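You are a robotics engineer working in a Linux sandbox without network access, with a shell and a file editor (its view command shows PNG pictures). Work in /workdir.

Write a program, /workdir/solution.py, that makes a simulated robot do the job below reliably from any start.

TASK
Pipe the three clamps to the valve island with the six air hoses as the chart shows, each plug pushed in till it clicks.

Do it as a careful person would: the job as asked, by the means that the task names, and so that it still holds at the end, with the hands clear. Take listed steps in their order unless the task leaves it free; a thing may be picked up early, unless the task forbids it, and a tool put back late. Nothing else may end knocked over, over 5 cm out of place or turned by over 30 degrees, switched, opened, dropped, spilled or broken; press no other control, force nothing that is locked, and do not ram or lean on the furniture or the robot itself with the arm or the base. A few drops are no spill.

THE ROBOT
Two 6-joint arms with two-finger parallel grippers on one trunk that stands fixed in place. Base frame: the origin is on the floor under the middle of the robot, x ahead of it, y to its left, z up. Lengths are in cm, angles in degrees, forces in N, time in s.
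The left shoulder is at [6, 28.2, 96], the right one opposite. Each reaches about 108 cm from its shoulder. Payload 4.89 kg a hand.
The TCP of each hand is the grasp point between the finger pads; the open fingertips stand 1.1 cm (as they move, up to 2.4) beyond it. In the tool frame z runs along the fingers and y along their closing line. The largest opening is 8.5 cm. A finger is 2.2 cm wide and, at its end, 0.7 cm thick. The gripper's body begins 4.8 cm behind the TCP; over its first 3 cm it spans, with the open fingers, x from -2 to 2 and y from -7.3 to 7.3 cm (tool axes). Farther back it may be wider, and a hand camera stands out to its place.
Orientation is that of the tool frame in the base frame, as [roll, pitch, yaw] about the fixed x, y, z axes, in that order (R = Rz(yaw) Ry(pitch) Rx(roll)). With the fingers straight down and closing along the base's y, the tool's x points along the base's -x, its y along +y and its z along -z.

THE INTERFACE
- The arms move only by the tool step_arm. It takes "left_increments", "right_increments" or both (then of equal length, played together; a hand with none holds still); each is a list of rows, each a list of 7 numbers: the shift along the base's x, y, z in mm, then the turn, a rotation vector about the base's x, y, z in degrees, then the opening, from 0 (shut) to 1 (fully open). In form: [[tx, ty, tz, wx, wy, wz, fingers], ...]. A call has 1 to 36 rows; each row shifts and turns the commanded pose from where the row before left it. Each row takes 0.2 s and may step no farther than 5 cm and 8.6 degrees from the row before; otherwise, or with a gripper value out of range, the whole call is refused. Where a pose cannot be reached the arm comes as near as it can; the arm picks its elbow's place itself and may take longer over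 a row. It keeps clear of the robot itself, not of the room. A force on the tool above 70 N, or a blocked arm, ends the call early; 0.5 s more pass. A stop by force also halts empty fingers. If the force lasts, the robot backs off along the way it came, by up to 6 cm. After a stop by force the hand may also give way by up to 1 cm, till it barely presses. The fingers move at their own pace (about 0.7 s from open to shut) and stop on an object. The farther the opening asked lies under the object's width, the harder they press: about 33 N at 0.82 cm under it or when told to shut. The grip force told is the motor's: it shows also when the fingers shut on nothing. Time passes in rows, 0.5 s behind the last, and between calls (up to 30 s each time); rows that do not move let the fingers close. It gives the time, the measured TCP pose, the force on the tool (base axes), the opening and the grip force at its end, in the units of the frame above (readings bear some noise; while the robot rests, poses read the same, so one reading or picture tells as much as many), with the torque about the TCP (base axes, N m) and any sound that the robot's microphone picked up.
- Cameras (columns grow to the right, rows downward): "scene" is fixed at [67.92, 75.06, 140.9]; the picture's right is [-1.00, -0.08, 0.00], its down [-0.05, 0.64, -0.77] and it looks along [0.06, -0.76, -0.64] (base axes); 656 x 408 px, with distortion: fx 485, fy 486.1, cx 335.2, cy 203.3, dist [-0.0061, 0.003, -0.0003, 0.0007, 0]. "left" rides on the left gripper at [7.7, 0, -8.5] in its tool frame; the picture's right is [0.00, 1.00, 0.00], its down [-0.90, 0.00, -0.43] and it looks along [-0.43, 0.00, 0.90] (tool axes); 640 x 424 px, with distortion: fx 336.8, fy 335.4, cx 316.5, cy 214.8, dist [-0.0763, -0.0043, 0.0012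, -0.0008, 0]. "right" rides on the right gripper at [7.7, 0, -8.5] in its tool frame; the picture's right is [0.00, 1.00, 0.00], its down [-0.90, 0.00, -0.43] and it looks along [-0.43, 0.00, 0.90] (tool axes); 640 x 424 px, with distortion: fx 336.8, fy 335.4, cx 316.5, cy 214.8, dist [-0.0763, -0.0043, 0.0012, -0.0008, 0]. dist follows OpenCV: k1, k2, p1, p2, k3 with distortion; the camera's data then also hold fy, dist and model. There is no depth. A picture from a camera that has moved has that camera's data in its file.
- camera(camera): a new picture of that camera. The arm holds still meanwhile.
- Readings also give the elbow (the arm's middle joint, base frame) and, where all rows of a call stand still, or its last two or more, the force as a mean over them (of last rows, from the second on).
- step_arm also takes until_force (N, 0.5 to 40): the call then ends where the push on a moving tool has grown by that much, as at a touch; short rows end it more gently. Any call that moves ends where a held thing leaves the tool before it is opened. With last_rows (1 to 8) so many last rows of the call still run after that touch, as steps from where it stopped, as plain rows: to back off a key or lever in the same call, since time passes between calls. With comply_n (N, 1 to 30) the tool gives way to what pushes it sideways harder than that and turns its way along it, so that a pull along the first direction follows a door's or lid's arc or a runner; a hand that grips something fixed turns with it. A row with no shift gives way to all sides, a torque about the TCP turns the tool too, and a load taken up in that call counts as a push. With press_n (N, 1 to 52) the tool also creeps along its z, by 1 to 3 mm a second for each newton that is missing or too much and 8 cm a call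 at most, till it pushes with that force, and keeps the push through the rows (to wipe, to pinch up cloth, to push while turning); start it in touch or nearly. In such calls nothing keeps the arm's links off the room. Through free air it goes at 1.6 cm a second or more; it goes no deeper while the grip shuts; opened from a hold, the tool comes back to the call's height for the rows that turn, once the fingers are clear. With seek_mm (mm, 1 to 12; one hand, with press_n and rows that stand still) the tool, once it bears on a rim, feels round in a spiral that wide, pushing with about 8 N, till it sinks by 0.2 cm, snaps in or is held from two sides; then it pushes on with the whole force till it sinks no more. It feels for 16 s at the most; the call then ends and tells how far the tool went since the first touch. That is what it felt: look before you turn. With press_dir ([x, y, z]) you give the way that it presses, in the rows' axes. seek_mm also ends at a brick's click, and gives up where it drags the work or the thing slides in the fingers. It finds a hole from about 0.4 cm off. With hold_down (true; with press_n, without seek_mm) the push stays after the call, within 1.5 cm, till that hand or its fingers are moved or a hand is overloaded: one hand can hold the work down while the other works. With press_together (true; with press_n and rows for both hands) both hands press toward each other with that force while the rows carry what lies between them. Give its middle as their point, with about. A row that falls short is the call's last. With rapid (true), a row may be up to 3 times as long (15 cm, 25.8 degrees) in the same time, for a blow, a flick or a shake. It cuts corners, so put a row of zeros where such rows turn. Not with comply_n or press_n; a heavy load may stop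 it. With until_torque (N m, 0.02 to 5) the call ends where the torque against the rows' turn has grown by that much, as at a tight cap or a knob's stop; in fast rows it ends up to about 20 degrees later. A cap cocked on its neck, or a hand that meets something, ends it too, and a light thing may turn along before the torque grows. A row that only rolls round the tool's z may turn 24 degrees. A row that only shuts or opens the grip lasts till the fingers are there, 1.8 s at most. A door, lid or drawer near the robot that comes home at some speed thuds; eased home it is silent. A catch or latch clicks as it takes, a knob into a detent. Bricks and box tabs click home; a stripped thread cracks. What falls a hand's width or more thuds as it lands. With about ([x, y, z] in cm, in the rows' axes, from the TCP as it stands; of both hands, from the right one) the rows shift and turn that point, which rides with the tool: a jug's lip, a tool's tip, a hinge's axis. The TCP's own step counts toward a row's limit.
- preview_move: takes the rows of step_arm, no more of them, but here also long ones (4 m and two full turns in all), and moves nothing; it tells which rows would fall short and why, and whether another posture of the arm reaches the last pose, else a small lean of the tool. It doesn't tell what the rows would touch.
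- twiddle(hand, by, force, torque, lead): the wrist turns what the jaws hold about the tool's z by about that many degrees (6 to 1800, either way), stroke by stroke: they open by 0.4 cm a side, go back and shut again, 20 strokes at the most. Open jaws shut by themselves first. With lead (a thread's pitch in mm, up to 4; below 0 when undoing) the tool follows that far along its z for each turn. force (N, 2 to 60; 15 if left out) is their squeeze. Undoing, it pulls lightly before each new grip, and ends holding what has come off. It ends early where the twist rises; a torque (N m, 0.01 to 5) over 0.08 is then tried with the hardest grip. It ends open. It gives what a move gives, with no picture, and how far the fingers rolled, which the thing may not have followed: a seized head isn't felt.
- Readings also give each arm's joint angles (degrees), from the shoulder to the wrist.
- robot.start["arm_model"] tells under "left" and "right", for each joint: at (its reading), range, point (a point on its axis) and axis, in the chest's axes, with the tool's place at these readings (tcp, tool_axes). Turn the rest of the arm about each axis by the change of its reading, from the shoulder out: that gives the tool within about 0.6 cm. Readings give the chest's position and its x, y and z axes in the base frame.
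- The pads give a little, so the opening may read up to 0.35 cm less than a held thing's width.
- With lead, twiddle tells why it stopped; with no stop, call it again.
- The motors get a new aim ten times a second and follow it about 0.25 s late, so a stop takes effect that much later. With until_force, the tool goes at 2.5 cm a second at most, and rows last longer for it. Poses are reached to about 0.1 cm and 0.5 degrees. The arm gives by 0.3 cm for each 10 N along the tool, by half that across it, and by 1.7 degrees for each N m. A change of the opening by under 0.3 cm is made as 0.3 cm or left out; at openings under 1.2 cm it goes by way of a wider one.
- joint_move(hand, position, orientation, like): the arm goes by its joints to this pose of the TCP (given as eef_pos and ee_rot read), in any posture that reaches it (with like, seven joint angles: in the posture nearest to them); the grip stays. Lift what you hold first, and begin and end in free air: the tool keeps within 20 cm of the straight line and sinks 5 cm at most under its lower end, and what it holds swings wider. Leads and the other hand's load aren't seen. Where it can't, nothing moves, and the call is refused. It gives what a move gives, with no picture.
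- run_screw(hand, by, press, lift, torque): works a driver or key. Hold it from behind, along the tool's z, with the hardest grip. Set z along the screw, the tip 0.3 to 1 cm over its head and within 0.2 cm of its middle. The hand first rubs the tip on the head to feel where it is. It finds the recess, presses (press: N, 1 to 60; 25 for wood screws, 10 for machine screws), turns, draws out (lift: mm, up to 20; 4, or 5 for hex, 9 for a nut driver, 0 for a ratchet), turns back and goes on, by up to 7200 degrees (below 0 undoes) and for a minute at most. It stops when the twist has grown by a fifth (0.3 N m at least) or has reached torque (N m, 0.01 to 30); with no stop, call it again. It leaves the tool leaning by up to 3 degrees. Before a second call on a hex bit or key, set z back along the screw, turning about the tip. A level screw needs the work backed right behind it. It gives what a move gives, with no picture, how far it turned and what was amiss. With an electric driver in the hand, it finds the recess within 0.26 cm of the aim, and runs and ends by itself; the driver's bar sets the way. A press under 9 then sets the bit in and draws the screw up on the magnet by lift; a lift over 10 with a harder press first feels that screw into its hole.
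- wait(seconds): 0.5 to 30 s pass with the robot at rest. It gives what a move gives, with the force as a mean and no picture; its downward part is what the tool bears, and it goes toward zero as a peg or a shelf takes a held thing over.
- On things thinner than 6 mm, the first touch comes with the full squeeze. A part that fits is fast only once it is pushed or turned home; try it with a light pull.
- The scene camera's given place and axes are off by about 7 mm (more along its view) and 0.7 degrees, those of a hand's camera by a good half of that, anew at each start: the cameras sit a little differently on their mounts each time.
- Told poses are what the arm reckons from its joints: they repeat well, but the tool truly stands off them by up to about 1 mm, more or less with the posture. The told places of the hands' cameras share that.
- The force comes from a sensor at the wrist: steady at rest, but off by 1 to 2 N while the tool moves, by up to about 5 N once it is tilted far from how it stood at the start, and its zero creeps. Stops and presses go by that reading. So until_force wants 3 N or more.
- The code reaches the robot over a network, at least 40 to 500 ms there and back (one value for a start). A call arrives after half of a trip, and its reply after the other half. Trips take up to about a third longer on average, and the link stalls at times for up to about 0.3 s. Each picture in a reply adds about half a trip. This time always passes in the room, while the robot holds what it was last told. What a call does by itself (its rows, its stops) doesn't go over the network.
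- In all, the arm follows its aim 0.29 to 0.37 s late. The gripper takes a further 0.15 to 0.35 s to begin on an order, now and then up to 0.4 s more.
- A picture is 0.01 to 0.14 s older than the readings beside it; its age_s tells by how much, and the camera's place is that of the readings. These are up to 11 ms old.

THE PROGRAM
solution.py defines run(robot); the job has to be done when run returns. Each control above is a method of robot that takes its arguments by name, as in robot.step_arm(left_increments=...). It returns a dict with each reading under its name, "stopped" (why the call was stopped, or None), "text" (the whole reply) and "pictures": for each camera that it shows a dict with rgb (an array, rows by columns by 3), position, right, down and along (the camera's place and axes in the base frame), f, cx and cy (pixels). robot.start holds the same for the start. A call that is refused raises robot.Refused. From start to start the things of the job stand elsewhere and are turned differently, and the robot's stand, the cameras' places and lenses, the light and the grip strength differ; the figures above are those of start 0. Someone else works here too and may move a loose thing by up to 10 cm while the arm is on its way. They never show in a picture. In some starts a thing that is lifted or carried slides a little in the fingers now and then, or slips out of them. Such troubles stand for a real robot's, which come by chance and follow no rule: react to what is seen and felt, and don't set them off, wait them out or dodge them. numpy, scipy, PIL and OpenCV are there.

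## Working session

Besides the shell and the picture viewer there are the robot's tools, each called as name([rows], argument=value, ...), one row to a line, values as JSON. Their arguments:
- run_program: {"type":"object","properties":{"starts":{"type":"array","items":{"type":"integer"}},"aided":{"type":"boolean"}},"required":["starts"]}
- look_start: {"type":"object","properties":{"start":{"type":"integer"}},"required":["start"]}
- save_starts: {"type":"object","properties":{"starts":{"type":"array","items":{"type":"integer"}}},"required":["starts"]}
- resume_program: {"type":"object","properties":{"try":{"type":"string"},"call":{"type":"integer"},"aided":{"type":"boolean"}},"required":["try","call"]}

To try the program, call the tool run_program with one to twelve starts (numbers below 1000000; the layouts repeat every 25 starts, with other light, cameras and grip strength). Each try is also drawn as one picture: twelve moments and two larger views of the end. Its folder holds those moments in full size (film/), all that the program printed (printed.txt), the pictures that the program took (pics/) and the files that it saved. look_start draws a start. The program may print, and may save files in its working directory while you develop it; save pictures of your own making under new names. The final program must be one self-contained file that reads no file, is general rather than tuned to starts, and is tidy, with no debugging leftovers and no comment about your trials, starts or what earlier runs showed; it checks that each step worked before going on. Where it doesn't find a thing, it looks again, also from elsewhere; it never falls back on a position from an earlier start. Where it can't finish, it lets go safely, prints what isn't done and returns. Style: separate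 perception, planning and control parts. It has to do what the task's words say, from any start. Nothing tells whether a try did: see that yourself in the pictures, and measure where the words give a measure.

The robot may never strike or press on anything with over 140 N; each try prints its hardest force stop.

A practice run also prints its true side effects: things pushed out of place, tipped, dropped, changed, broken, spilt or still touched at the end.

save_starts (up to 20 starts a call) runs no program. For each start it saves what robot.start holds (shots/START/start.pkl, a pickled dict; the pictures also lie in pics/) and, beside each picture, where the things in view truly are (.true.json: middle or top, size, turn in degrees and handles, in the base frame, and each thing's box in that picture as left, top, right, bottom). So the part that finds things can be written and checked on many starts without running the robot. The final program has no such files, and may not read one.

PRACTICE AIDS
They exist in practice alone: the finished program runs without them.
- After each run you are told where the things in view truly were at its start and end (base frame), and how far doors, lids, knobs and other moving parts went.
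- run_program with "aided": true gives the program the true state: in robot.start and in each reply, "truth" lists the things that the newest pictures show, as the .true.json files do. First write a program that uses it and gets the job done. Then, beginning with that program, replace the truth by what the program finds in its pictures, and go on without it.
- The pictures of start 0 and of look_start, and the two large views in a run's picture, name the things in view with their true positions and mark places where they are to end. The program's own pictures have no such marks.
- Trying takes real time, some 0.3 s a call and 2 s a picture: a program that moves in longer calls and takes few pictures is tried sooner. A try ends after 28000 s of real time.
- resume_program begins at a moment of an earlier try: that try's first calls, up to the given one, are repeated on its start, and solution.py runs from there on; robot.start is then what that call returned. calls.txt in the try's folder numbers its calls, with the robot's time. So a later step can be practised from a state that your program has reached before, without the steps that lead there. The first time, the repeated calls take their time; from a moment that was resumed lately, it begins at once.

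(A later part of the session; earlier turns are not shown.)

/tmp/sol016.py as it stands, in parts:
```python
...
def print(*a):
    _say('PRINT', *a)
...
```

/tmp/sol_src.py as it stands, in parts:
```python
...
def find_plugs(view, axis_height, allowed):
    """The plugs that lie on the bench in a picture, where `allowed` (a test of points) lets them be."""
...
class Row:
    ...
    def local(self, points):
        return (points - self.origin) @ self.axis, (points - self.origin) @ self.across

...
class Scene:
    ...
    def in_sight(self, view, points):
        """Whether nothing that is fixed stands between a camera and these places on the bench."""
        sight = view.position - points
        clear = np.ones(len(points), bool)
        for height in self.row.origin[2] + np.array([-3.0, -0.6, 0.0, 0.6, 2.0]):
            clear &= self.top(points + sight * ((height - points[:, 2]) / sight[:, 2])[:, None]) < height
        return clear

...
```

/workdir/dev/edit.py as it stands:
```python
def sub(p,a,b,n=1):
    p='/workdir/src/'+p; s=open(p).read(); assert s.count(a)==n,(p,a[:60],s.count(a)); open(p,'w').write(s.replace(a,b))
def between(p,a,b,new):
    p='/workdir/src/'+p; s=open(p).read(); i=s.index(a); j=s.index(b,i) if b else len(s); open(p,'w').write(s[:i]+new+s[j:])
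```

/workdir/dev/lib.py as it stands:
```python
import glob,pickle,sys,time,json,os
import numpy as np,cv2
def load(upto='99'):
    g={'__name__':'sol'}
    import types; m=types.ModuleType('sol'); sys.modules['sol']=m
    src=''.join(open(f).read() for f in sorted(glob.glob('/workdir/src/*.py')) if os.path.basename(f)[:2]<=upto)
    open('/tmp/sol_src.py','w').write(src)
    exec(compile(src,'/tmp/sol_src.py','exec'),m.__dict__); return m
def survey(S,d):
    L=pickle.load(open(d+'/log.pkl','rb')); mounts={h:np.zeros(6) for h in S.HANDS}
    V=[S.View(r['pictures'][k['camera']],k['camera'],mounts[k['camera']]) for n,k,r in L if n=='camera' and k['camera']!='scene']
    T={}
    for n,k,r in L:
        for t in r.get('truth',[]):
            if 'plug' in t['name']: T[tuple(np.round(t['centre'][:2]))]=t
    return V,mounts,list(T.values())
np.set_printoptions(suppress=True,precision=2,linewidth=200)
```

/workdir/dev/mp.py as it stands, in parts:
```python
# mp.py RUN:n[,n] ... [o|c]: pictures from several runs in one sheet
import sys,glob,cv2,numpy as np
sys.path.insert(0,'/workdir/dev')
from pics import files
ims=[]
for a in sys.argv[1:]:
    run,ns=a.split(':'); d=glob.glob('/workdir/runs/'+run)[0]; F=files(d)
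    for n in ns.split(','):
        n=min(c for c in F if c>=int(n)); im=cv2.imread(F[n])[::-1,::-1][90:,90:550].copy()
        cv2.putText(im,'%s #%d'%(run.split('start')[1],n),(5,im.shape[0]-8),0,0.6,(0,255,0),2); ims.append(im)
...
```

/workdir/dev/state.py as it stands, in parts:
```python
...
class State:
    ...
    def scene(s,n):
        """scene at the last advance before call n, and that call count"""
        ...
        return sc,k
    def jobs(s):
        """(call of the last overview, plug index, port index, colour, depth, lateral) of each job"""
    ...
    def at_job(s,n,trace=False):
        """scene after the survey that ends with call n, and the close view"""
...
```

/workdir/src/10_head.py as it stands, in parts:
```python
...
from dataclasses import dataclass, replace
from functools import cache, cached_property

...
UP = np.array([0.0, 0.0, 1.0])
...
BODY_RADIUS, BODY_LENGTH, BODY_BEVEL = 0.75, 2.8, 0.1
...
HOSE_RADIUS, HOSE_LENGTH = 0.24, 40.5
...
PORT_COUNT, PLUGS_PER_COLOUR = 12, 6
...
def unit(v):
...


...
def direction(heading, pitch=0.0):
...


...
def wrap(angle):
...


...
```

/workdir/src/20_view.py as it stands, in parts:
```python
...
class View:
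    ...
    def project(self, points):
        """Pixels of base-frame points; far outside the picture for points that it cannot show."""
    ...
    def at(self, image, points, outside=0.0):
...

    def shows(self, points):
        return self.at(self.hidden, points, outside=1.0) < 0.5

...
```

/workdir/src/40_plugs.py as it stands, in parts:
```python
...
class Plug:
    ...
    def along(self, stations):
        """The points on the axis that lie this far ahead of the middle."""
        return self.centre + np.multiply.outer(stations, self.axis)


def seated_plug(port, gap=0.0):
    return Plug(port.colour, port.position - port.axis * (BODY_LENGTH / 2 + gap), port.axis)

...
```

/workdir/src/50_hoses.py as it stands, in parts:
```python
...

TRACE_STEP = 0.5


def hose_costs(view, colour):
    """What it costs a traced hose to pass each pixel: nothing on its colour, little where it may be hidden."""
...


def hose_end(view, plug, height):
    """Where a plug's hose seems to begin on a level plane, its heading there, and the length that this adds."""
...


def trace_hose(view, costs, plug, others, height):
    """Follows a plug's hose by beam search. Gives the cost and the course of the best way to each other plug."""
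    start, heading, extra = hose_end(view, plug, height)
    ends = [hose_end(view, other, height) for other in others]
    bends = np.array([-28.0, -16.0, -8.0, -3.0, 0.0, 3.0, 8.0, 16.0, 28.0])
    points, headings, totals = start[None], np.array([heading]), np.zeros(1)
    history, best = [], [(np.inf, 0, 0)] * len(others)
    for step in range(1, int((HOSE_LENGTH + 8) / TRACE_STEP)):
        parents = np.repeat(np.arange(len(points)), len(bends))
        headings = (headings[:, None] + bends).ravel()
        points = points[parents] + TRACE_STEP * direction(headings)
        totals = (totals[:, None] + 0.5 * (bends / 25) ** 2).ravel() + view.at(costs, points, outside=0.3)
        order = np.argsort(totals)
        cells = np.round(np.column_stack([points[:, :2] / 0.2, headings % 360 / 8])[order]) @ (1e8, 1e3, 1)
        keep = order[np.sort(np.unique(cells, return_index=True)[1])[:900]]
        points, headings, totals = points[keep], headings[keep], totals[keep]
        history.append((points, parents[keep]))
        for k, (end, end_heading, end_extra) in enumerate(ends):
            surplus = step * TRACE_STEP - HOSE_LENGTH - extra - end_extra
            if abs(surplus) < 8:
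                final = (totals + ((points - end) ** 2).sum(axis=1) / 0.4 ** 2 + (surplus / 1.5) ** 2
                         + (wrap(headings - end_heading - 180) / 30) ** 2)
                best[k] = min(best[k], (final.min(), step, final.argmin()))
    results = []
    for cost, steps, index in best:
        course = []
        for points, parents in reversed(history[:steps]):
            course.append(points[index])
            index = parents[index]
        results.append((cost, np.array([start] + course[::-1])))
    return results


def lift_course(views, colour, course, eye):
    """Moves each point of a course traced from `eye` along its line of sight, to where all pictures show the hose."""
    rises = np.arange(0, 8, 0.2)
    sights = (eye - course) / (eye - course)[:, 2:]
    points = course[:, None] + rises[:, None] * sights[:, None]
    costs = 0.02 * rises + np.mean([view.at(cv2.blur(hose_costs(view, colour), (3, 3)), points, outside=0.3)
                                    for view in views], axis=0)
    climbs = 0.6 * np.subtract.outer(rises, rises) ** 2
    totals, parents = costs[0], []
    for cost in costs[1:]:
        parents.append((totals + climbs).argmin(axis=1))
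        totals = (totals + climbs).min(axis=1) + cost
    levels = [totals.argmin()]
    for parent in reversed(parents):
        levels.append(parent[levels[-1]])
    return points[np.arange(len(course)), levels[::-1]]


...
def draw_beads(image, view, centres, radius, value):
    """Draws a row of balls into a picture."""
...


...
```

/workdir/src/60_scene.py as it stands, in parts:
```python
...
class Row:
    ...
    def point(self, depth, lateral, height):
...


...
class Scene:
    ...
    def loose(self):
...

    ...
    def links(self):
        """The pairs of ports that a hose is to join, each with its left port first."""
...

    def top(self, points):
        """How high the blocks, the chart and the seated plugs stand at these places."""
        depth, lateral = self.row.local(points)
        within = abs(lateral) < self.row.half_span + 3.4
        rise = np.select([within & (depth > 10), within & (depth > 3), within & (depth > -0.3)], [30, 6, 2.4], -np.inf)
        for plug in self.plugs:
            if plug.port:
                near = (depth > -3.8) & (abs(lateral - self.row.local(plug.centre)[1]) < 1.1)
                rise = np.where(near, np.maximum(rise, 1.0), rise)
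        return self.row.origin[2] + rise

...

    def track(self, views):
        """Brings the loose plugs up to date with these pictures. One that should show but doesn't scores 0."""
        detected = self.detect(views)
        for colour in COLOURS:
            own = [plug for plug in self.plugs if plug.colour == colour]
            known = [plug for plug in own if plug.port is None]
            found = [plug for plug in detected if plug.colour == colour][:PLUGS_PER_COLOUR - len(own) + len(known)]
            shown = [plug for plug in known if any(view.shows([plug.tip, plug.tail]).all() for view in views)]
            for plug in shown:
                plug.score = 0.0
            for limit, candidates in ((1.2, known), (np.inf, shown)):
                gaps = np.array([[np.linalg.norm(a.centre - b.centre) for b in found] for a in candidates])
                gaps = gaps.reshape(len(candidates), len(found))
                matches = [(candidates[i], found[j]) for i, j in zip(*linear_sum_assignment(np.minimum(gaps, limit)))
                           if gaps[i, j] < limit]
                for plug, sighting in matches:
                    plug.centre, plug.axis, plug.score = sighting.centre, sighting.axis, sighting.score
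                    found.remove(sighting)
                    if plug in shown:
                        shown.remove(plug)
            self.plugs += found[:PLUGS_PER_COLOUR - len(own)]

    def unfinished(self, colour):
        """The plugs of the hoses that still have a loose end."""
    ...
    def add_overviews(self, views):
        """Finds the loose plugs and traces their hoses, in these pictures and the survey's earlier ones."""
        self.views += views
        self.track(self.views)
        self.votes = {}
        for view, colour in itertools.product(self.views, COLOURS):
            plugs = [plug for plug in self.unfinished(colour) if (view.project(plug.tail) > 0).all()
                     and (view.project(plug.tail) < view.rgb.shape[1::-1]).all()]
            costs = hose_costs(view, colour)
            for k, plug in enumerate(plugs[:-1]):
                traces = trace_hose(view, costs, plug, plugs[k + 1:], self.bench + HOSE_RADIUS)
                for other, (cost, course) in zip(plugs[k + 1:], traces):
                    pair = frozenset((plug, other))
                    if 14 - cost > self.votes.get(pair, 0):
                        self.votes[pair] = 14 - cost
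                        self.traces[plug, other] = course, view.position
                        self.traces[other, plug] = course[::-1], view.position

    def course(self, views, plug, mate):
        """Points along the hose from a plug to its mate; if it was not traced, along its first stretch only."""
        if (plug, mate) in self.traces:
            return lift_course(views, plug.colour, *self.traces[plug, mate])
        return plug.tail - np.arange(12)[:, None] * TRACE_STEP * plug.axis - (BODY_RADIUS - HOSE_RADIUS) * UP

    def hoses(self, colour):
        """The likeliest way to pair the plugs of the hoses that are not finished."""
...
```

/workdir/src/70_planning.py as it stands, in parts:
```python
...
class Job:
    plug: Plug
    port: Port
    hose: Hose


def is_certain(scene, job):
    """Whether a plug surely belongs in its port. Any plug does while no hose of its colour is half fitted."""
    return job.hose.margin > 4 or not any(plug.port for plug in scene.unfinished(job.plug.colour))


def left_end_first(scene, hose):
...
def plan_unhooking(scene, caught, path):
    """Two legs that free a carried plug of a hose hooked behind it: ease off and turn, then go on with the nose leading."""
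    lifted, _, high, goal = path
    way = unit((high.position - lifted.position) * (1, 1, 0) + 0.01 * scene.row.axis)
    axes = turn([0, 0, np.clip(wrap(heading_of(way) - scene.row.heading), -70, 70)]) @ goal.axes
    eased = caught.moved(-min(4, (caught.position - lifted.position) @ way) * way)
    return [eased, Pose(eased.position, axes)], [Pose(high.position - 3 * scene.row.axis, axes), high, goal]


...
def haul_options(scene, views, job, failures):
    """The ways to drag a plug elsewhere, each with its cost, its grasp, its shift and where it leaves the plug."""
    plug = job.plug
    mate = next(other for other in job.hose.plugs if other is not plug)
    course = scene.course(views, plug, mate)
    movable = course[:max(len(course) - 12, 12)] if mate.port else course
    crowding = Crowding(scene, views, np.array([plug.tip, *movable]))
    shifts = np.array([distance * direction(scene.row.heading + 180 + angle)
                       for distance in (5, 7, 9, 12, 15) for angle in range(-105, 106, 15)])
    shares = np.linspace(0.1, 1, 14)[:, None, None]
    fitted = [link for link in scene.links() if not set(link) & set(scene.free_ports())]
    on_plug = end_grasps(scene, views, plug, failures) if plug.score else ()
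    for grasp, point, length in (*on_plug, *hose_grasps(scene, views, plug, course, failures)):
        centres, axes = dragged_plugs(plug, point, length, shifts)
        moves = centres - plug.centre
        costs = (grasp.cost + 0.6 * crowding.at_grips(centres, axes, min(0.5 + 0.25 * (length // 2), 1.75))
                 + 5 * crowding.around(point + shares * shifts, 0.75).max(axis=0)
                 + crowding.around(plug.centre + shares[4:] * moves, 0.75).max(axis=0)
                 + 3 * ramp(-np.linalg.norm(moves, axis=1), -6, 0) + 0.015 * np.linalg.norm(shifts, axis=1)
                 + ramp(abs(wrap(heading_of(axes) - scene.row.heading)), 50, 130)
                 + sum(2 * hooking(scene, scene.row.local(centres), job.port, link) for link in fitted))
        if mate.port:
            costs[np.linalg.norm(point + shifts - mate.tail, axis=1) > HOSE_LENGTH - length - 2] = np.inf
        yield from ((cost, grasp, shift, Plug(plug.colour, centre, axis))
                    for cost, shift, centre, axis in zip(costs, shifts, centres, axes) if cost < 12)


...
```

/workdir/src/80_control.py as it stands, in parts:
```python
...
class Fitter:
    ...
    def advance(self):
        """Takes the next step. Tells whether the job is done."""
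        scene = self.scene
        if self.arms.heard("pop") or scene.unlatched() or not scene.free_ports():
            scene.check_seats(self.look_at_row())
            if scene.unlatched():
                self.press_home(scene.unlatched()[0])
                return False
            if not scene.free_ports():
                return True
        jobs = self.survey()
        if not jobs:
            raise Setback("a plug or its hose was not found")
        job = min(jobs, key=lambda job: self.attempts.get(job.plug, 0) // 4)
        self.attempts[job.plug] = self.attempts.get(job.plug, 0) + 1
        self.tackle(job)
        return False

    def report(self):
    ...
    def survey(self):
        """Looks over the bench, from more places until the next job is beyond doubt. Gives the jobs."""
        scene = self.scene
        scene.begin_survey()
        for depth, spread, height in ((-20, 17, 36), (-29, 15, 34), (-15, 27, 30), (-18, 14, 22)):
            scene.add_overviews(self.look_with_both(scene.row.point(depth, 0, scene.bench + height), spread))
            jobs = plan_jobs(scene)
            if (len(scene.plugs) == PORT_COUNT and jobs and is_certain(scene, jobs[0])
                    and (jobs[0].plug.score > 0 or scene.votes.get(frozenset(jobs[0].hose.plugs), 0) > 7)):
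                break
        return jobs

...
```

View /workdir/v/a.png

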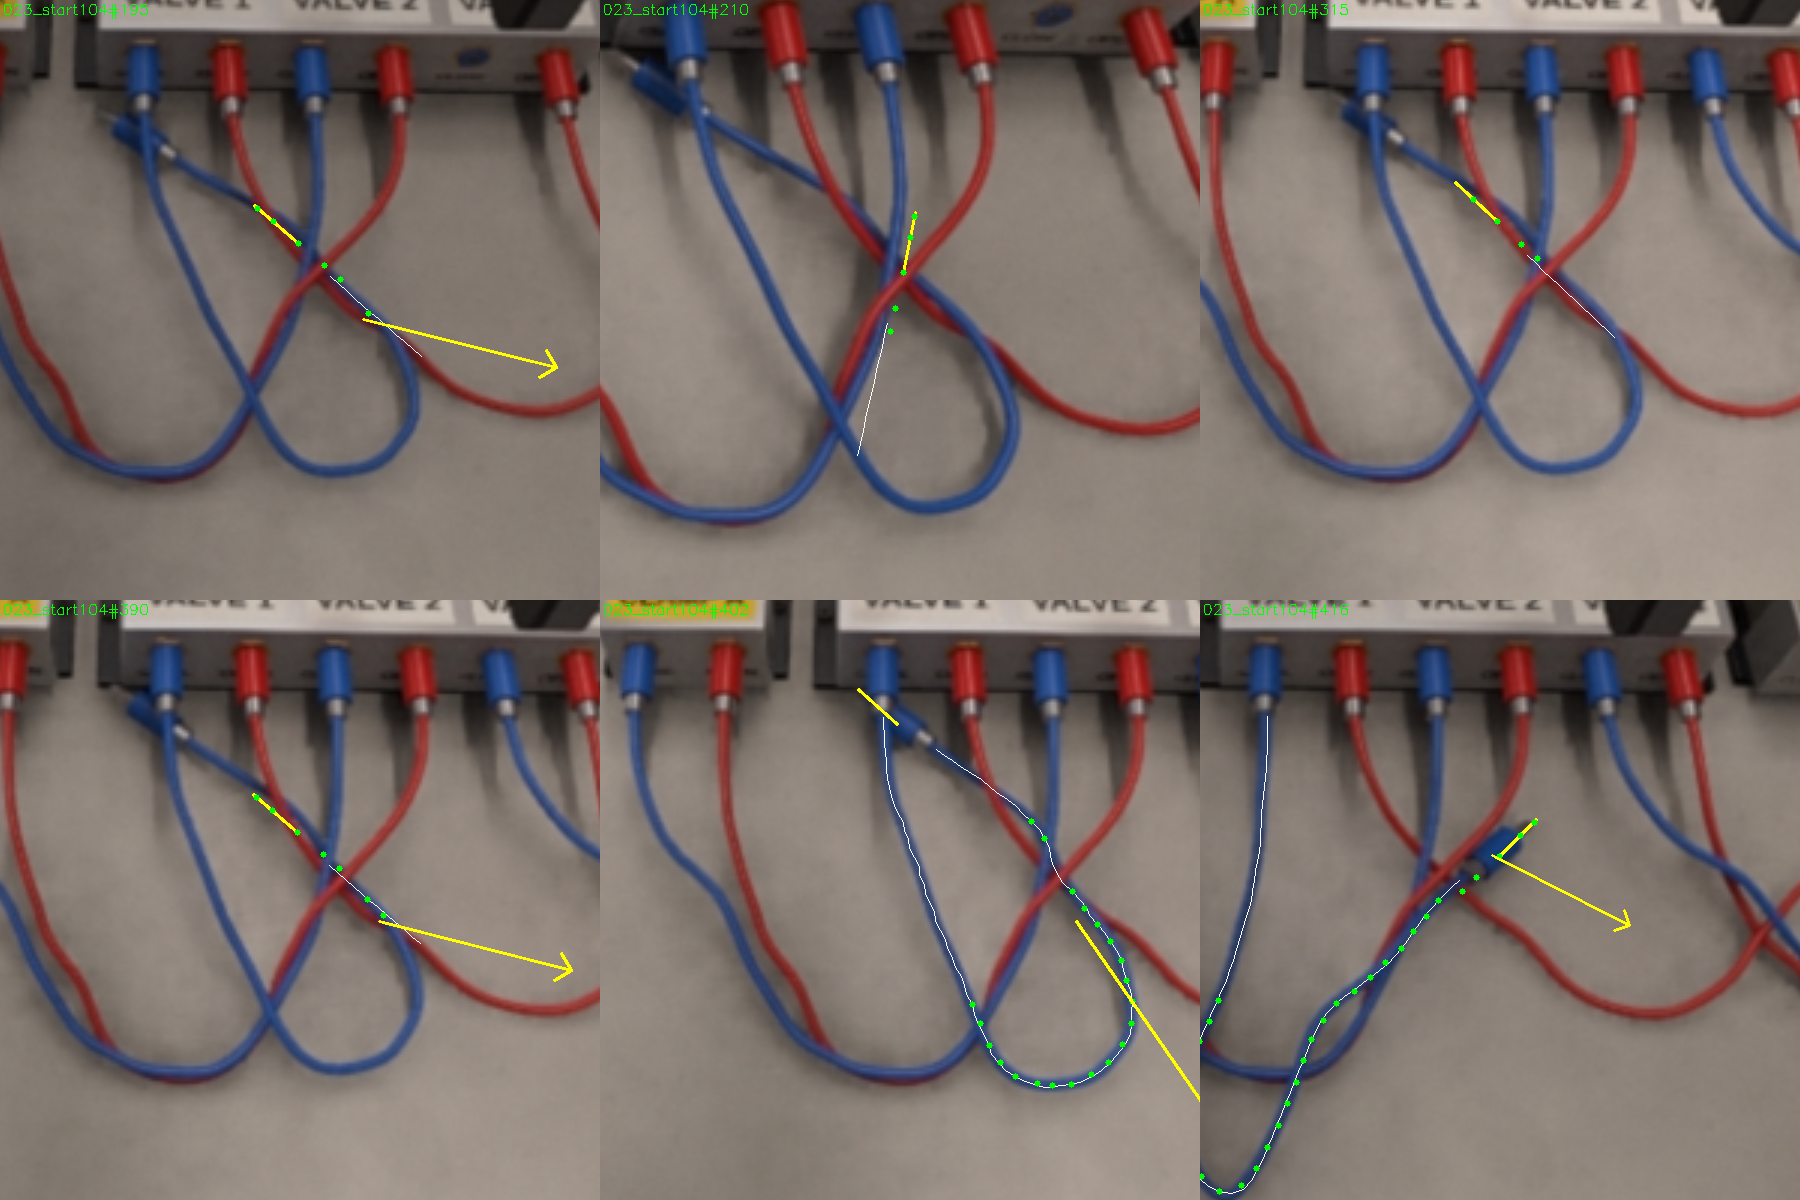

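```bash
cd /workdir/dev; cat > t15.py <<'E'
from state import *
S=load()
for a in sys.argv[1:]:
    name,ns=a.split(':'); R=State(S,name)
    for n in map(int,ns.split(',')):
        sc,close=R.at_job(n)
        print(name,n,len(sc.views))
        for v in sc.views:
            out=[]
            for allowed in (lambda p: sc.in_sight(v,p), lambda p: sc.row.local(p)[0]<0):
                P=S.find_plugs(v,sc.bench+0.75,allowed)
                out.append(' '.join('%s(%.1f,%.1f,h%.0f,%.2f)'%(p.colour[0],*sc.row.local(p.centre),p.heading,p.score) for p in P if p.score>0.5 and (len(out)==0 or 10<sc.row.local(p.centre)[1]<19)))
            print('  ',v.hand[0],np.round(sc.row.local(v.position)),out[0],'||',out[1])
E
python3 t15.py 023_start104:195,210,315; grep -n "SURVEY" ../runs/023_start104/log.txt | sed -n '11,16p' | cut -c1-200
```

```text
023_start104 195 2
   l [-28.  17.] b(-4.3,-19.3,h-19,0.96) b(-4.8,-23.8,h-9,0.95) b(-8.4,8.2,h45,0.56) r(-10.6,6.4,h-139,0.50) || b(-2.7,15.5,h48,0.89)
   r [-28. -17.] b(-4.3,-19.3,h-14,0.85) b(-4.8,-23.8,h-8,0.82) b(-7.6,9.2,h27,0.59) || b(-2.9,15.4,h51,0.77) b(-0.0,17.7,h48,0.53)
023_start104 210 6
   l [-28.  17.] b(-4.7,-23.8,h-9,0.94) b(-4.3,-19.3,h-19,0.91) b(-8.1,8.2,h-123,0.53) || b(-1.9,15.6,h52,0.76)
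   r [-28. -17.] b(-4.3,-19.3,h-14,0.86) b(-4.8,-23.8,h-8,0.82) || b(-1.8,15.6,h-131,0.65)
   l [-37.  15.] b(-4.8,-23.8,h-9,0.94) b(-4.3,-19.3,h-17,0.93) b(-8.4,7.4,h20,0.50) || b(-1.9,15.5,h47,0.90)
   r [-37. -15.] b(-4.8,-23.8,h-8,0.87) b(-4.3,-19.2,h-14,0.86) r(-7.1,10.2,h-141,0.55) || b(-1.8,15.6,h52,0.70) r(-7.1,10.2,h-141,0.55)
   l [-23.  27.] b(-10.1,6.8,h-23,0.56) r(-11.0,5.9,h-134,0.56) || b(-1.8,15.5,h50,0.67)
   r [-23. -27.] b(-4.2,-19.3,h-14,0.91) b(-4.8,-23.8,h-7,0.85) r(-10.1,8.2,h-128,0.59) || b(-2.0,15.6,h50,0.64) b(-0.0,18.8,h66,0.58) r(-0.0,14.4,h-108,0.55)
023_start104 315 4
   l [-28.  17.] r(-12.8,-7.3,h177,0.54) b(-8.3,8.2,h48,0.53) b(-12.7,-21.2,h-39,0.50) || b(-1.9,15.6,h52,0.76)
   r [-28. -17.] b(-12.5,-20.4,h-30,0.53) r(-10.3,7.6,h-133,0.51) || b(-1.7,15.7,h-132,0.64)
   l [-37.  15.] r(-12.7,-7.3,h171,0.52) r(-12.7,-21.0,h-39,0.52) || b(-1.8,15.5,h48,0.92)
   r [-37. -15.] b(-7.3,9.6,h42,0.59) b(-12.4,-20.4,h-31,0.50) || b(-1.9,15.5,h53,0.70)
268:SURVEY 0b(-15,-2,h-8,0.87) 2b(-5,-24,h-9,0.94) 3b(-4,-19,h-14,0.86) 4b(-16,2,h21,0.93) || 0-4 v10 m30 2-3 v10 m30
297:SURVEY 2b(-5,-24,h-9,0.95) 3b(-4,-19,h-19,0.96) 4b(-8,8,h45,0.56) || 0-4 v0 m20 2-3 v10 m20
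323:SURVEY 2b(-5,-24,h-9,0.94) 3b(-4,-19,h-14,0.91) 4b(-10,7,h-23,0.56) || 0-4 v0 m17 2-3 v10 m17
340:SURVEY 2b(-5,-24,h-9,0.94) 3b(-4,-19,h-16,0.90) 4b(-7,9,h28,0.57) || 0-4 v0 m16 2-3 v10 m16
357:SURVEY 2b(-5,-24,h-9,0.94) 3b(-4,-19,h-19,0.91) 4b(-7,9,h28,0.59) || 0-4 v0 m15 2-3 v10 m15
374:SURVEY 2b(-5,-24,h-9,0.95) 3b(-4,-19,h-19,0.93) 4b(-7,9,h26,0.59) || 0-4 v0 m15 2-3 v10 m15
```

```bash
cd /workdir/dev && python3 - <<'E'
from edit import *
f='50_hoses.py'
between(f,'def trace_hose(','def lift_course(','''def trace_hose(view, costs, plug, others, height):
    """Follows a plug's hose by beam search. Gives the cost and the course of the best way to each other plug.

    A None among the other plugs stands for a hose that may end anywhere.
    """
    start, heading, extra = hose_end(view, plug, height)
    ends = [hose_end(view, other, height) if other else (None, None, 0.0) for other in others]
    bends = np.array([-28.0, -16.0, -8.0, -3.0, 0.0, 3.0, 8.0, 16.0, 28.0])
    points, headings, totals = start[None], np.array([heading]), np.zeros(1)
    history, best = [], [(np.inf, 0, 0)] * len(others)
    for step in range(1, int((HOSE_LENGTH + 8) / TRACE_STEP)):
        parents = np.repeat(np.arange(len(points)), len(bends))
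        headings = (headings[:, None] + bends).ravel()
        points = points[parents] + TRACE_STEP * direction(headings)
        totals = (totals[:, None] + 0.5 * (bends / 25) ** 2).ravel() + view.at(costs, points, outside=0.3)
        order = np.argsort(totals)
        cells = np.round(np.column_stack([points[:, :2] / 0.2, headings % 360 / 8])[order]) @ (1e8, 1e3, 1)
        keep = order[np.sort(np.unique(cells, return_index=True)[1])[:900]]
        points, headings, totals = points[keep], headings[keep], totals[keep]
        history.append((points, parents[keep]))
        for k, (end, end_heading, end_extra) in enumerate(ends):
            surplus = step * TRACE_STEP - HOSE_LENGTH - extra - end_extra
            if abs(surplus) < 8:
                final = totals + (surplus / 1.5) ** 2
                if end is not None:
                    final += ((points - end) ** 2).sum(axis=1) / 0.4 ** 2
                    final += (wrap(headings - end_heading - 180) / 30) ** 2
                best[k] = min(best[k], (final.min(), step, final.argmin()))
    results = []
    for cost, steps, index in best:
        course = []
        for points, parents in reversed(history[:steps]):
            course.append(points[index])
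            index = parents[index]
        results.append((cost, np.array([start] + course[::-1])))
    return results


''')
f='60_scene.py'
between(f,'    def top(self','    def track(','''    def block_top(self, points):
        """How high the blocks and the chart stand at these places."""
        depth, lateral = self.row.local(points)
        rise = np.select([depth > 10, depth > 3, depth > -0.3], [30, 6, 2.4], -np.inf)
        return np.where(abs(lateral) < self.row.half_span + 3.4, self.row.origin[2] + rise, -np.inf)

    def top(self, points):
        """How high the blocks, the chart and the seated plugs stand at these places."""
        depth, lateral = self.row.local(points)
        top = self.block_top(points)
        for plug in self.plugs:
            if plug.port:
                near = (depth > -3.8) & (abs(lateral - self.row.local(plug.centre)[1]) < 1.1)
                top = np.where(near, np.maximum(top, self.row.origin[2] + 1.0), top)
        return top

    def in_sight(self, view, top, points):
        """Whether a camera sees these places on the bench past the things whose height `top` tells."""
        sight = view.position - points
        clear = np.ones(len(points), bool)
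        for height in self.row.origin[2] + np.array([-3.0, -0.6, 0.0, 0.6, 2.0]):
            clear &= top(points + sight * ((height - points[:, 2]) / sight[:, 2])[:, None]) < height
        return clear

    def detect(self, views):
        """The loose plugs in these pictures, the clearest first, each once.

        One in line with a seated plug counts only where both cameras see it, or where one is known to lie.
        """
        sightings = [(view, plug) for view in views
                     for plug in find_plugs(view, self.bench + BODY_RADIUS, partial(self.in_sight, view, self.block_top))
                     if plug.score > 0.56]
        ranked = []
        for view, plug in sightings:
            confirmed = any(plug.coincides(other) for seen_in, other in sightings if seen_in.hand != view.hand)
            if confirmed or any(map(plug.coincides, self.loose())) or self.in_sight(view, self.top, plug.centre[None]):
                ranked.append((plug.score + 0.15 * confirmed - 0.004 * np.linalg.norm(plug.centre - view.position), plug))
        plugs = []
        for _, plug in sorted(ranked, key=lambda entry: -entry[0]):
            if all(np.linalg.norm(plug.centre - other.centre) > 1.2 for other in plugs):
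                plugs.append(plug)
        return plugs

''')
sub(f,'''            plugs = [plug for plug in self.unfinished(colour) if (view.project(plug.tail) > 0).all()
                     and (view.project(plug.tail) < view.rgb.shape[1::-1]).all()]
''','''            plugs = [plug for plug in self.unfinished(colour) if view.frames(plug.tail)]
''')
sub(f,'''    def course(self''','''    def is_found(self, plug, mate):
        """Whether a plug showed clearly, or its hose could be followed to where it is thought to lie."""
        return plug.score > 0.65 or self.votes.get(frozenset((plug, mate)), 0) > 5

    def follow_hose(self, plug, mate):
        """Takes a lost plug to lie at the far end of the hose that starts from its mate."""
        traces = [(*trace_hose(view, hose_costs(view, mate.colour), mate, [None], self.bench + HOSE_RADIUS)[0], view)
                  for view in self.views if view.frames(mate.tail)]
        if traces:
            _, course, view = min(traces, key=lambda trace: trace[0])
            self.traces[plug, mate] = course[::-1], view.position
            plug.axis, plug.score = unit(course[-1] - course[-5]), 0.0
            plug.centre += course[-1] + (BODY_RADIUS - HOSE_RADIUS) * UP - plug.tail

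    def course(self''')
sub('20_view.py','''    def shows(self, points):
''','''    def frames(self, point):
        pixel = self.project(point)
        return (pixel > 0).all() and (pixel < self.rgb.shape[1::-1]).all()

    def shows(self, points):
''')
sub('40_plugs.py','''        return self.centre + np.multiply.outer(stations, self.axis)
''','''        return self.centre + np.multiply.outer(stations, self.axis)

    def coincides(self, other):
        return self.colour == other.colour and np.linalg.norm(self.centre - other.centre) < 0.7
''')
sub('10_head.py','from functools import cache, cached_property','from functools import cache, cached_property, partial')
f='70_planning.py'
sub(f,'''    hose: Hose

''','''    hose: Hose

    @property
    def mate(self):
        """The plug at the other end of the hose."""
        return next(other for other in self.hose.plugs if other is not self.plug)

''')
sub(f,'''    plug = job.plug
    mate = next(other for other in job.hose.plugs if other is not plug)
''','''    plug, mate = job.plug, job.mate
''')
sub(f,'''"""Two legs that free a carried plug of a hose hooked behind it: ease off and turn, then go on with the nose leading."""''','''"""Two legs that free a carried plug of a hose hooked behind it: ease off and turn, then go on nose first."""''')
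f='80_control.py'
sub(f,'''            if (len(scene.plugs) == PORT_COUNT and jobs and is_certain(scene, jobs[0])
                    and (jobs[0].plug.score > 0 or scene.votes.get(frozenset(jobs[0].hose.plugs), 0) > 7)):
''','''            if (len(scene.plugs) == PORT_COUNT and jobs and is_certain(scene, jobs[0])
                    and scene.is_found(jobs[0].plug, jobs[0].mate)):
''')
sub(f,'''        self.attempts[job.plug] = self.attempts.get(job.plug, 0) + 1
''','''        self.attempts[job.plug] = self.attempts.get(job.plug, 0) + 1
        if not scene.is_found(job.plug, job.mate) and scene.is_found(job.mate, job.plug):
            scene.follow_hose(job.plug, job.mate)
''')
E
sed -i 's/^            plug.centre += course/            plug.centre = plug.centre + course/' ../src/60_scene.py
echo "_wrap(Scene, 'follow_hose', after=lambda r, s, p, m: _say('NOTE', 'FOLLOW(%.0f,%.0f)' % s.row.local(p.centre)))" >> extra.py
cat > t16.py <<'E'
# compare the new detection with the logged one, and test follow_hose on every half-fitted hose
from state import *
from multiprocessing import Pool
S=load()
def one(name):
    R=State(S,name); out=[]; errs=[]
    for n,i,port,c,d,l in R.jobs():
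        sc,close=R.at_job(n); p=sc.plugs[i] if i<len(sc.plugs) else None
        best=min((q for q in sc.loose() if q.colour[0]==c),key=lambda q:np.linalg.norm((q.centre-sc.row.point(d,l,74.7))[:2]))
        e=np.linalg.norm((best.centre-sc.row.point(d,l,74.7))[:2])
        if e>0.8 or best.score<0.66: out.append('#%d (%.1f,%.1f)->(%.1f,%.1f,h%.0f,%.2f)'%(n,d,l,*sc.row.local(best.centre),best.heading,best.score))
        m=[q for q in sc.plugs if q.port is sc.partner[sc.ports[port]]]
        if m:
            was=best.centre.copy(); sc.follow_hose(best,m[0]); errs.append(np.linalg.norm((best.centre-was)[:2]))
    return name,out,np.round(errs,0).astype(int)
with Pool(4) as P:
    for r in P.imap(one,[d.split('/')[-1] for a in sys.argv[1:] for d in sorted(glob.glob('/workdir/runs/'+a))]): print(*r)
E
nproc; time python3 t16.py '023_*'
```

```text
2
023_start100 [] [ 0 37  1  1  1  0]
023_start101 [] [0 1 1 2 0 1]
023_start104 ['#195 (-8.4,8.2)->(-2.7,15.5,h48,0.89)', '#210 (-10.1,6.8)->(-1.9,15.5,h47,0.90)', '#219 (-7.3,9.1)->(-1.9,15.5,h44,0.88)', '#228 (-7.4,9.1)->(-1.8,15.5,h46,0.91)', '#315 (-7.3,9.6)->(-1.8,15.5,h48,0.92)', '#324 (-7.3,9.1)->(-1.8,15.5,h47,0.91)', '#333 (-7.4,9.1)->(-1.9,15.5,h46,0.91)', '#342 (-7.4,9.1)->(-1.9,15.5,h45,0.88)', '#351 (-7.4,9.1)->(-1.8,15.5,h49,0.90)', '#366 (-8.7,9.1)->(-1.8,15.5,h48,0.92)', '#378 (-10.1,6.9)->(-1.9,15.5,h46,0.91)', '#390 (-7.9,9.3)->(-1.6,15.8,h51,0.94)'] [ 1  0  1 39 41 39 13 15 16 15  2  2  1 13 13 13 13 13 13 12 12 14  0 29]
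023_start105 [] [1 1 1 0 1 1 1]
023_start111 [] [ 0 41  1  0  0  1]
023_start112 [] [1 1 0 1 1 1]
023_start114 [] [36  1 40 46 47  0  1]
023_start115 [] [ 0 25  0  1  1  1]
023_start118 ['#189 (-9.9,1.8)->(-9.9,1.8,h-69,0.61)'] [1 1 0 1 2 9 3 3 1 5]
023_start120 [] [ 1  2  1  1 42  0]
023_start121 [] [ 0  0 41  1  0  1]
023_start123 [] [ 1  0 35  0  0  0]
real	0m55.989s
user	1m42.078s
sys	0m3.910s
```

```bash
cd /workdir/dev; cat > t17.py <<'E'
from state import *
S=load(); ims=[]
for name in sys.argv[1:]:
    R=State(S,name)
    for n,i,port,c,d,l in R.jobs():
        sc,close=R.at_job(n)
        best=min((q for q in sc.loose() if q.colour[0]==c),key=lambda q:np.linalg.norm((q.centre-sc.row.point(d,l,74.7))[:2]))
        m=[q for q in sc.plugs if q.port is sc.partner[sc.ports[port]]]
        if m:
            was=best.centre.copy(); sc.follow_hose(best,m[0]); e=np.linalg.norm((best.centre-was)[:2])
            if e>8 and len(ims)<6 and not (ims and name.endswith('104') and n<190):
                course,eye=sc.traces[best,m[0]]; v=[v for v in sc.views if np.allclose(v.position,eye)][0]
                print(name,n,e,[round(S.trace_hose(w,S.hose_costs(w,best.colour),m[0],[None],sc.bench+.24)[0][0],1) for w in sc.views])
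                im=v.rgb[...,::-1].copy(); P=lambda p: np.round(v.project(p)).astype(np.int32)
                cv2.polylines(im,[P(course)],False,(255,255,255),1); cv2.circle(im,P(was),5,(0,255,0)); ims.append(im[::-1,::-1])
while len(ims)%3: ims.append(ims[0]*0)
cv2.imwrite('/workdir/v/a.png',np.vstack([np.hstack(ims[i:i+3]) for i in range(0,len(ims),3)]))
E
python3 t17.py 023_start100 023_start111 023_start120 023_start115 023_start104
```

```text
023_start100 69 37.12206088934533 [np.float64(1.4), np.float64(2.0)]
023_start111 73 40.77500377202621 [np.float64(1.3), np.float64(2.0)]
023_start120 162 42.30902629183648 [np.float64(6.1), np.float64(3.5)]
023_start115 77 25.452277761312725 [np.float64(3.1), np.float64(2.4)]
023_start104 195 12.842119096794583 [np.float64(1.9), np.float64(2.1)]
023_start104 210 15.391137278568452 [np.float64(2.1), np.float64(2.0), np.float64(2.1), np.float64(1.9), np.float64(1.9), np.float64(10.7)]
```

View /workdir/v/a.png

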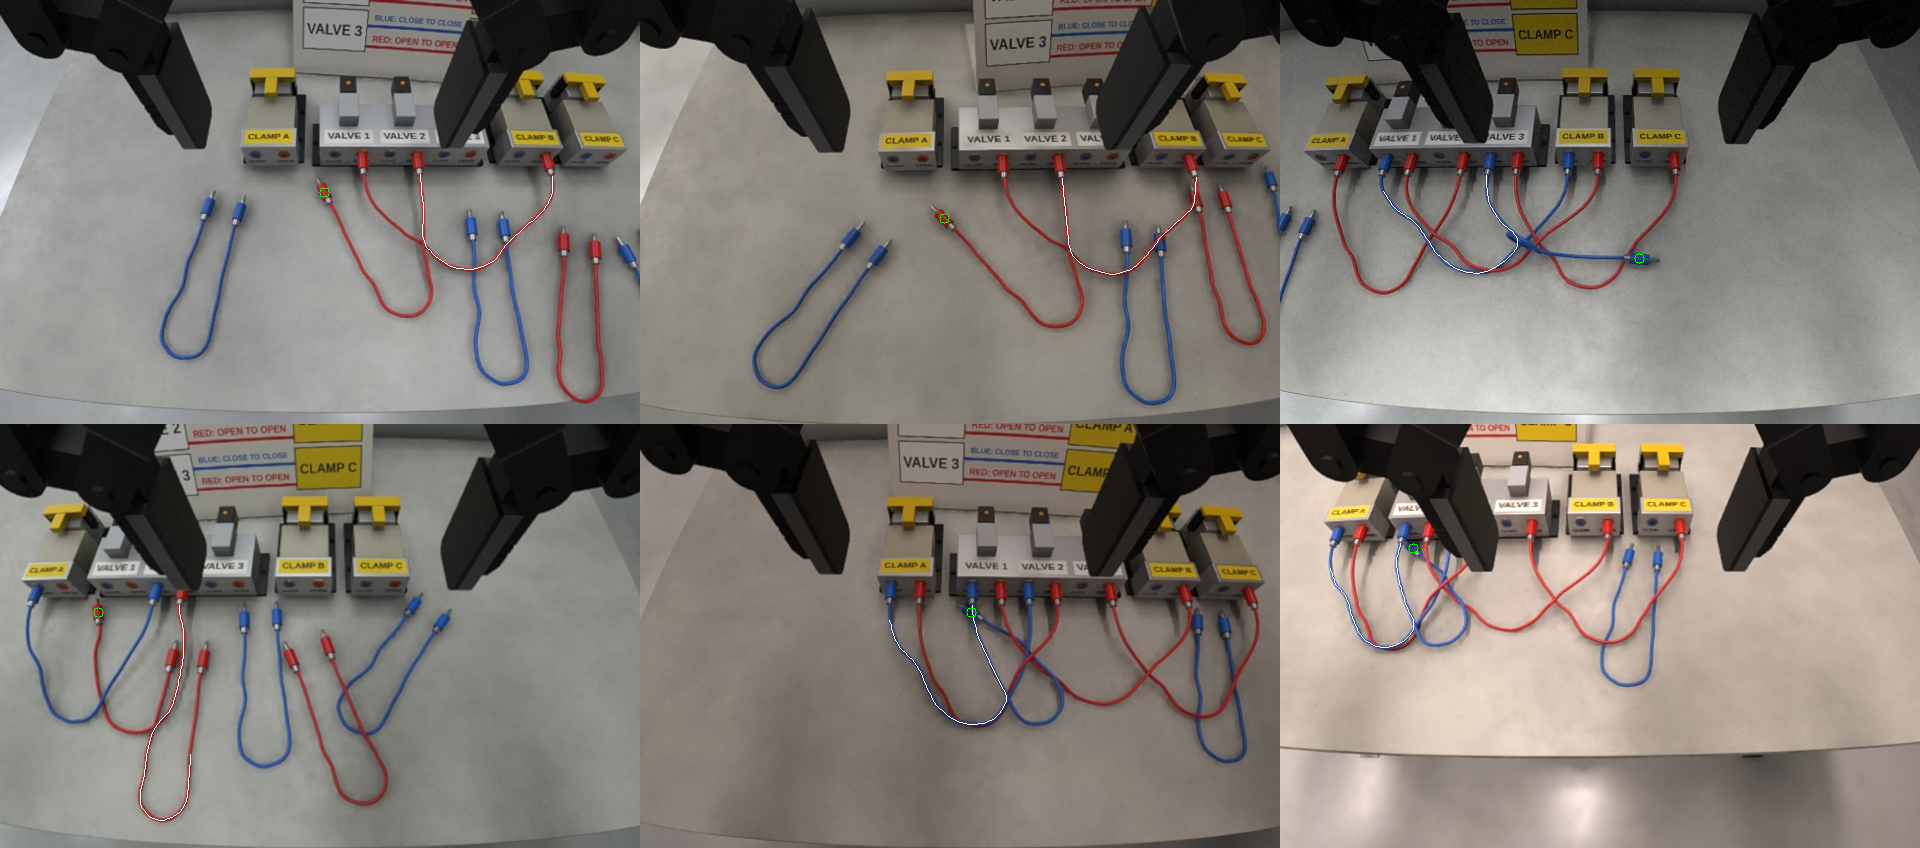

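```bash
cd /workdir/dev && python3 - <<'E'
from edit import *
f='60_scene.py'
between(f,'    def follow_hose(','    def course(self','''    def follow_hose(self, plug, mate):
        """Takes a lost plug to lie at the far end of the hose that starts from its mate and keeps off the others."""
        height, traces = self.bench + HOSE_RADIUS, []
        seated = {other.port: other for other in self.plugs if other.port and other.colour == plug.colour}
        known = [hose.plugs for hose in self.hoses(plug.colour) if plug not in hose.plugs]
        known += [(seated[left], seated[right]) for left, right in self.links() if left in seated and right in seated]
        for view in filter(lambda view: view.frames(mate.tail), self.views):
            costs = hose_costs(view, plug.colour)
            masked = costs.copy()
            for first, second in known:
                cost, course = trace_hose(view, costs, first, [second], height)[0]
                if cost < WORST_TRACE:
                    draw_beads(masked, view, course, 2 * HOSE_RADIUS, 0.3)
            traces.append((*trace_hose(view, np.maximum(costs, masked), mate, [None], height)[0], view))
        if traces:
            _, course, view = min(traces, key=lambda trace: trace[0])
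            self.traces[plug, mate] = course[::-1], view.position
            plug.axis, plug.score = unit(course[-1] - course[-5]), 0.0
            plug.centre = plug.centre - plug.tail + course[-1] + (BODY_RADIUS - HOSE_RADIUS) * UP

''')
sub(f,"14 - cost","WORST_TRACE - cost",2)
sub('50_hoses.py',"TRACE_STEP = 0.5\n","TRACE_STEP = 0.5\nWORST_TRACE = 14.0  # the cost above which a traced course is no hose\n")
E
sed -i 's/sc,close=R.at_job(n); p=/sc,close=R.at_job(n,True); p=/' t16.py; time python3 t16.py '023_*' '019_start11[06]' | cut -c1-50,300-1000 >/dev/null; python3 t16.py '023_*' '019_start11[06]' | sed 's/\[.#195.*\] \[/[..] [/' | cut -c1-300
```

```text
Still running in the background as job /tmp/bash_jobs.1000/0f58d8fdfef7 (pid 6331).
```

```bash
cat /tmp/bash_jobs.1000/0f58d8fdfef7/stdout /tmp/bash_jobs.1000/0f58d8fdfef7/stderr; ps aux | grep t16 | head -5
```

```text
(no output)
```

```bash
kill -- -$(cat /tmp/bash_jobs.1000/0f58d8fdfef7/pid); sleep 1; cd /workdir/dev; sed -i 's/Pool(4)/Pool(2)/; s/^        sc,close=R.at_job(n,True); p=/        R.V={}; sc,close=R.at_job(n,True); p=/' t16.py; time timeout 550 python3 t16.py '023_*' | sed 's/\[.#195.*\] \[/[..] [/' | cut -c1-300
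```

```text
023_start100 [] [1 1 1 1 1 0]
023_start101 [] [0 0 0 2 1 1]
023_start104 [..] [1 1 1 0 1 0 2 2 2 2 2 2 1 2 2 1 2 2 5 2 2 1 1 1]
023_start105 [] [1 1 1 0 1 1 1]
023_start111 [] [1 1 1 0 0 1]
023_start112 [] [1 1 0 1 0 1]
023_start114 [] [1 1 1 0 1 1 1]
023_start115 [] [0 0 0 1 1 1]
023_start118 ['#189 (-9.9,1.8)->(-9.9,1.8,h-69,0.61)'] [ 0  1  1  1  2 10  3  3  1  7]
023_start120 [] [ 1  2  1  1 28  0]
023_start121 [] [0 0 0 1 0 1]
023_start123 [] [1 0 0 0 0 0]
real	3m33.631s
user	6m46.894s
sys	0m1.646s
```

```bash
cd /workdir; sed -n '/^JOB 1 b(-3.8,27.2/,/^SURVEY/p' runs/023_start114/log.txt | cut -c1-260; sed -n '/^JOB 11 r(-2.6,22.1/,/^SURVEY/p' runs/023_start104/log.txt | cut -c1-200 | tail -12; python3 dev/mp.py 023_start118:175,182 023_start123:195,202 023_start114:63,74 023_start104:137,151
```

```text
JOB 1 b(-3.8,27.2,h10) 4 [83.64 13.01 78.05]
  #62 t151(4) lr n8     
  #63 cam left
  inspect b(79.81 32.68 74.82 h10 p-0.0 s0.99)
NOTE c0.00
  take [78.94 32.53 76.83]
NOTE l15 o2.7 z2.75
  #64 t154(2) l n8  [78.32 32.47 79.11] [-179.8   15.  -170.3] F[-0.8, -0.1, 0.2] o2.74/0   
  #65 t157(3) l n8 {'until_force': 4} [79.   32.59 76.77] [-179.7   15.  -170.3] F[-0.8, -0.6, 0.4] o2.74/0   
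  #66 t158(2) l n1  [78.99 32.58 76.77] [ 179.8   15.2 -170.4] F[-0.9, -0.7, 0.2] o1.48/29   
  #67 t162(6) l n15 {'until_force': 6.0} [78.93 32.58 83.15] [ 179.8   15.2 -170.4] F[-1.4, 0.5, -0.3] o0.00/23  stopped in row 4 (left hand): the held thing left the tool; the commanded pose is now the measured one 
PRINT Looking again: a blue plug has slipped out of the fingers
  #68 t163(2) l n1  [78.93 32.58 83.16] [ 179.8   15.2 -170.4] F[-1.0, 0.1, -0.1] o1.48/0   
  #69 t167(4) l n14 {'until_force': 4.5} [78.91 32.57 90.  ] [ 179.8   15.2 -170.4] F[-0.9, -0.4, -0.6] o1.48/0   
  #70 t170(2) lr n8     
  #71 cam left
  #72 cam right
SURVEY 0b(-12,-12,h-20,0.86) 1b(-4,26,h8,0.93) 2b(-12,-5,h-3,0.87) 3b(-5,32,h10,0.91) 4b(-8,-26,h-37,0.95) 5b(-10,-27,h-36,0.94) 6r(-16,-17,h-20,0.98) 7r(-15,-13,h-20,0.99) 8r(-10,17,h61,0.84) 11r(-6,15,h68,0.83) || 0-2 v9 m32 1-3 v12 m32 4-5 v12 m32 6-7 v11 m
  #141 t390(6) l n10 {'until_force': 6.0} [85.12 27.33 79.68] [ 179.8   15.6 -162.7] F[-2.7, -1.7, 7.8] o1.48/29  stopped in row 2 (left hand): the force on the tool changed by as much as was asked; t
NOTE UNHOOK
  #142 t392(4) l n8 {'until_force': 6.0} [85.11 27.3  79.51] [ 179.9   15.2 -158.6] F[-0.6, -0.3, -1.1] o1.48/29  stopped in row 4 (left hand): the force on the tool changed by as much as was asked; t
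  #143 t393(4) l n2 {'until_force': 6.0} [85.09 27.29 80.46] [-179.9   15.4 -159.6] F[0.1, -0.6, 0.3] o1.48/28  stopped in row 1 (left hand): the force on the tool changed by as much as was asked; the
PRINT Looking again: a hose holds a red plug back
  #144 t395(2) l n8 {'until_force': 4} [85.09 27.28 80.39] [-179.9   15.4 -159.5] F[-0.7, -0.7, -0.4] o1.48/29  stopped in row 2 (left hand): the force on the tool changed by as much as was asked; the
  #145 t396(4) l n1  [85.11 27.3  80.44] [-179.9   15.4 -159.5] F[-0.3, -0.5, -0.3] o2.55/0   
  #146 t401(5) l n20 {'until_force': 4.5} [85.13 27.26 90.02] [-179.9   15.4 -159.5] F[0.0, -0.5, 0.2] o2.55/0   
  #147 t404(3) lr n8     
  #148 cam left
  #149 cam right
SURVEY 0b(-15,-2,h-8,0.85) 2b(-5,-24,h-10,0.95) 3b(-4,-19,h-14,0.84) 4b(-16,2,h21,0.93) 11r(-2,24,h29,0.92) || 0-4 v10 m30 2-3 v10 m30 6-11 v10 m99
```

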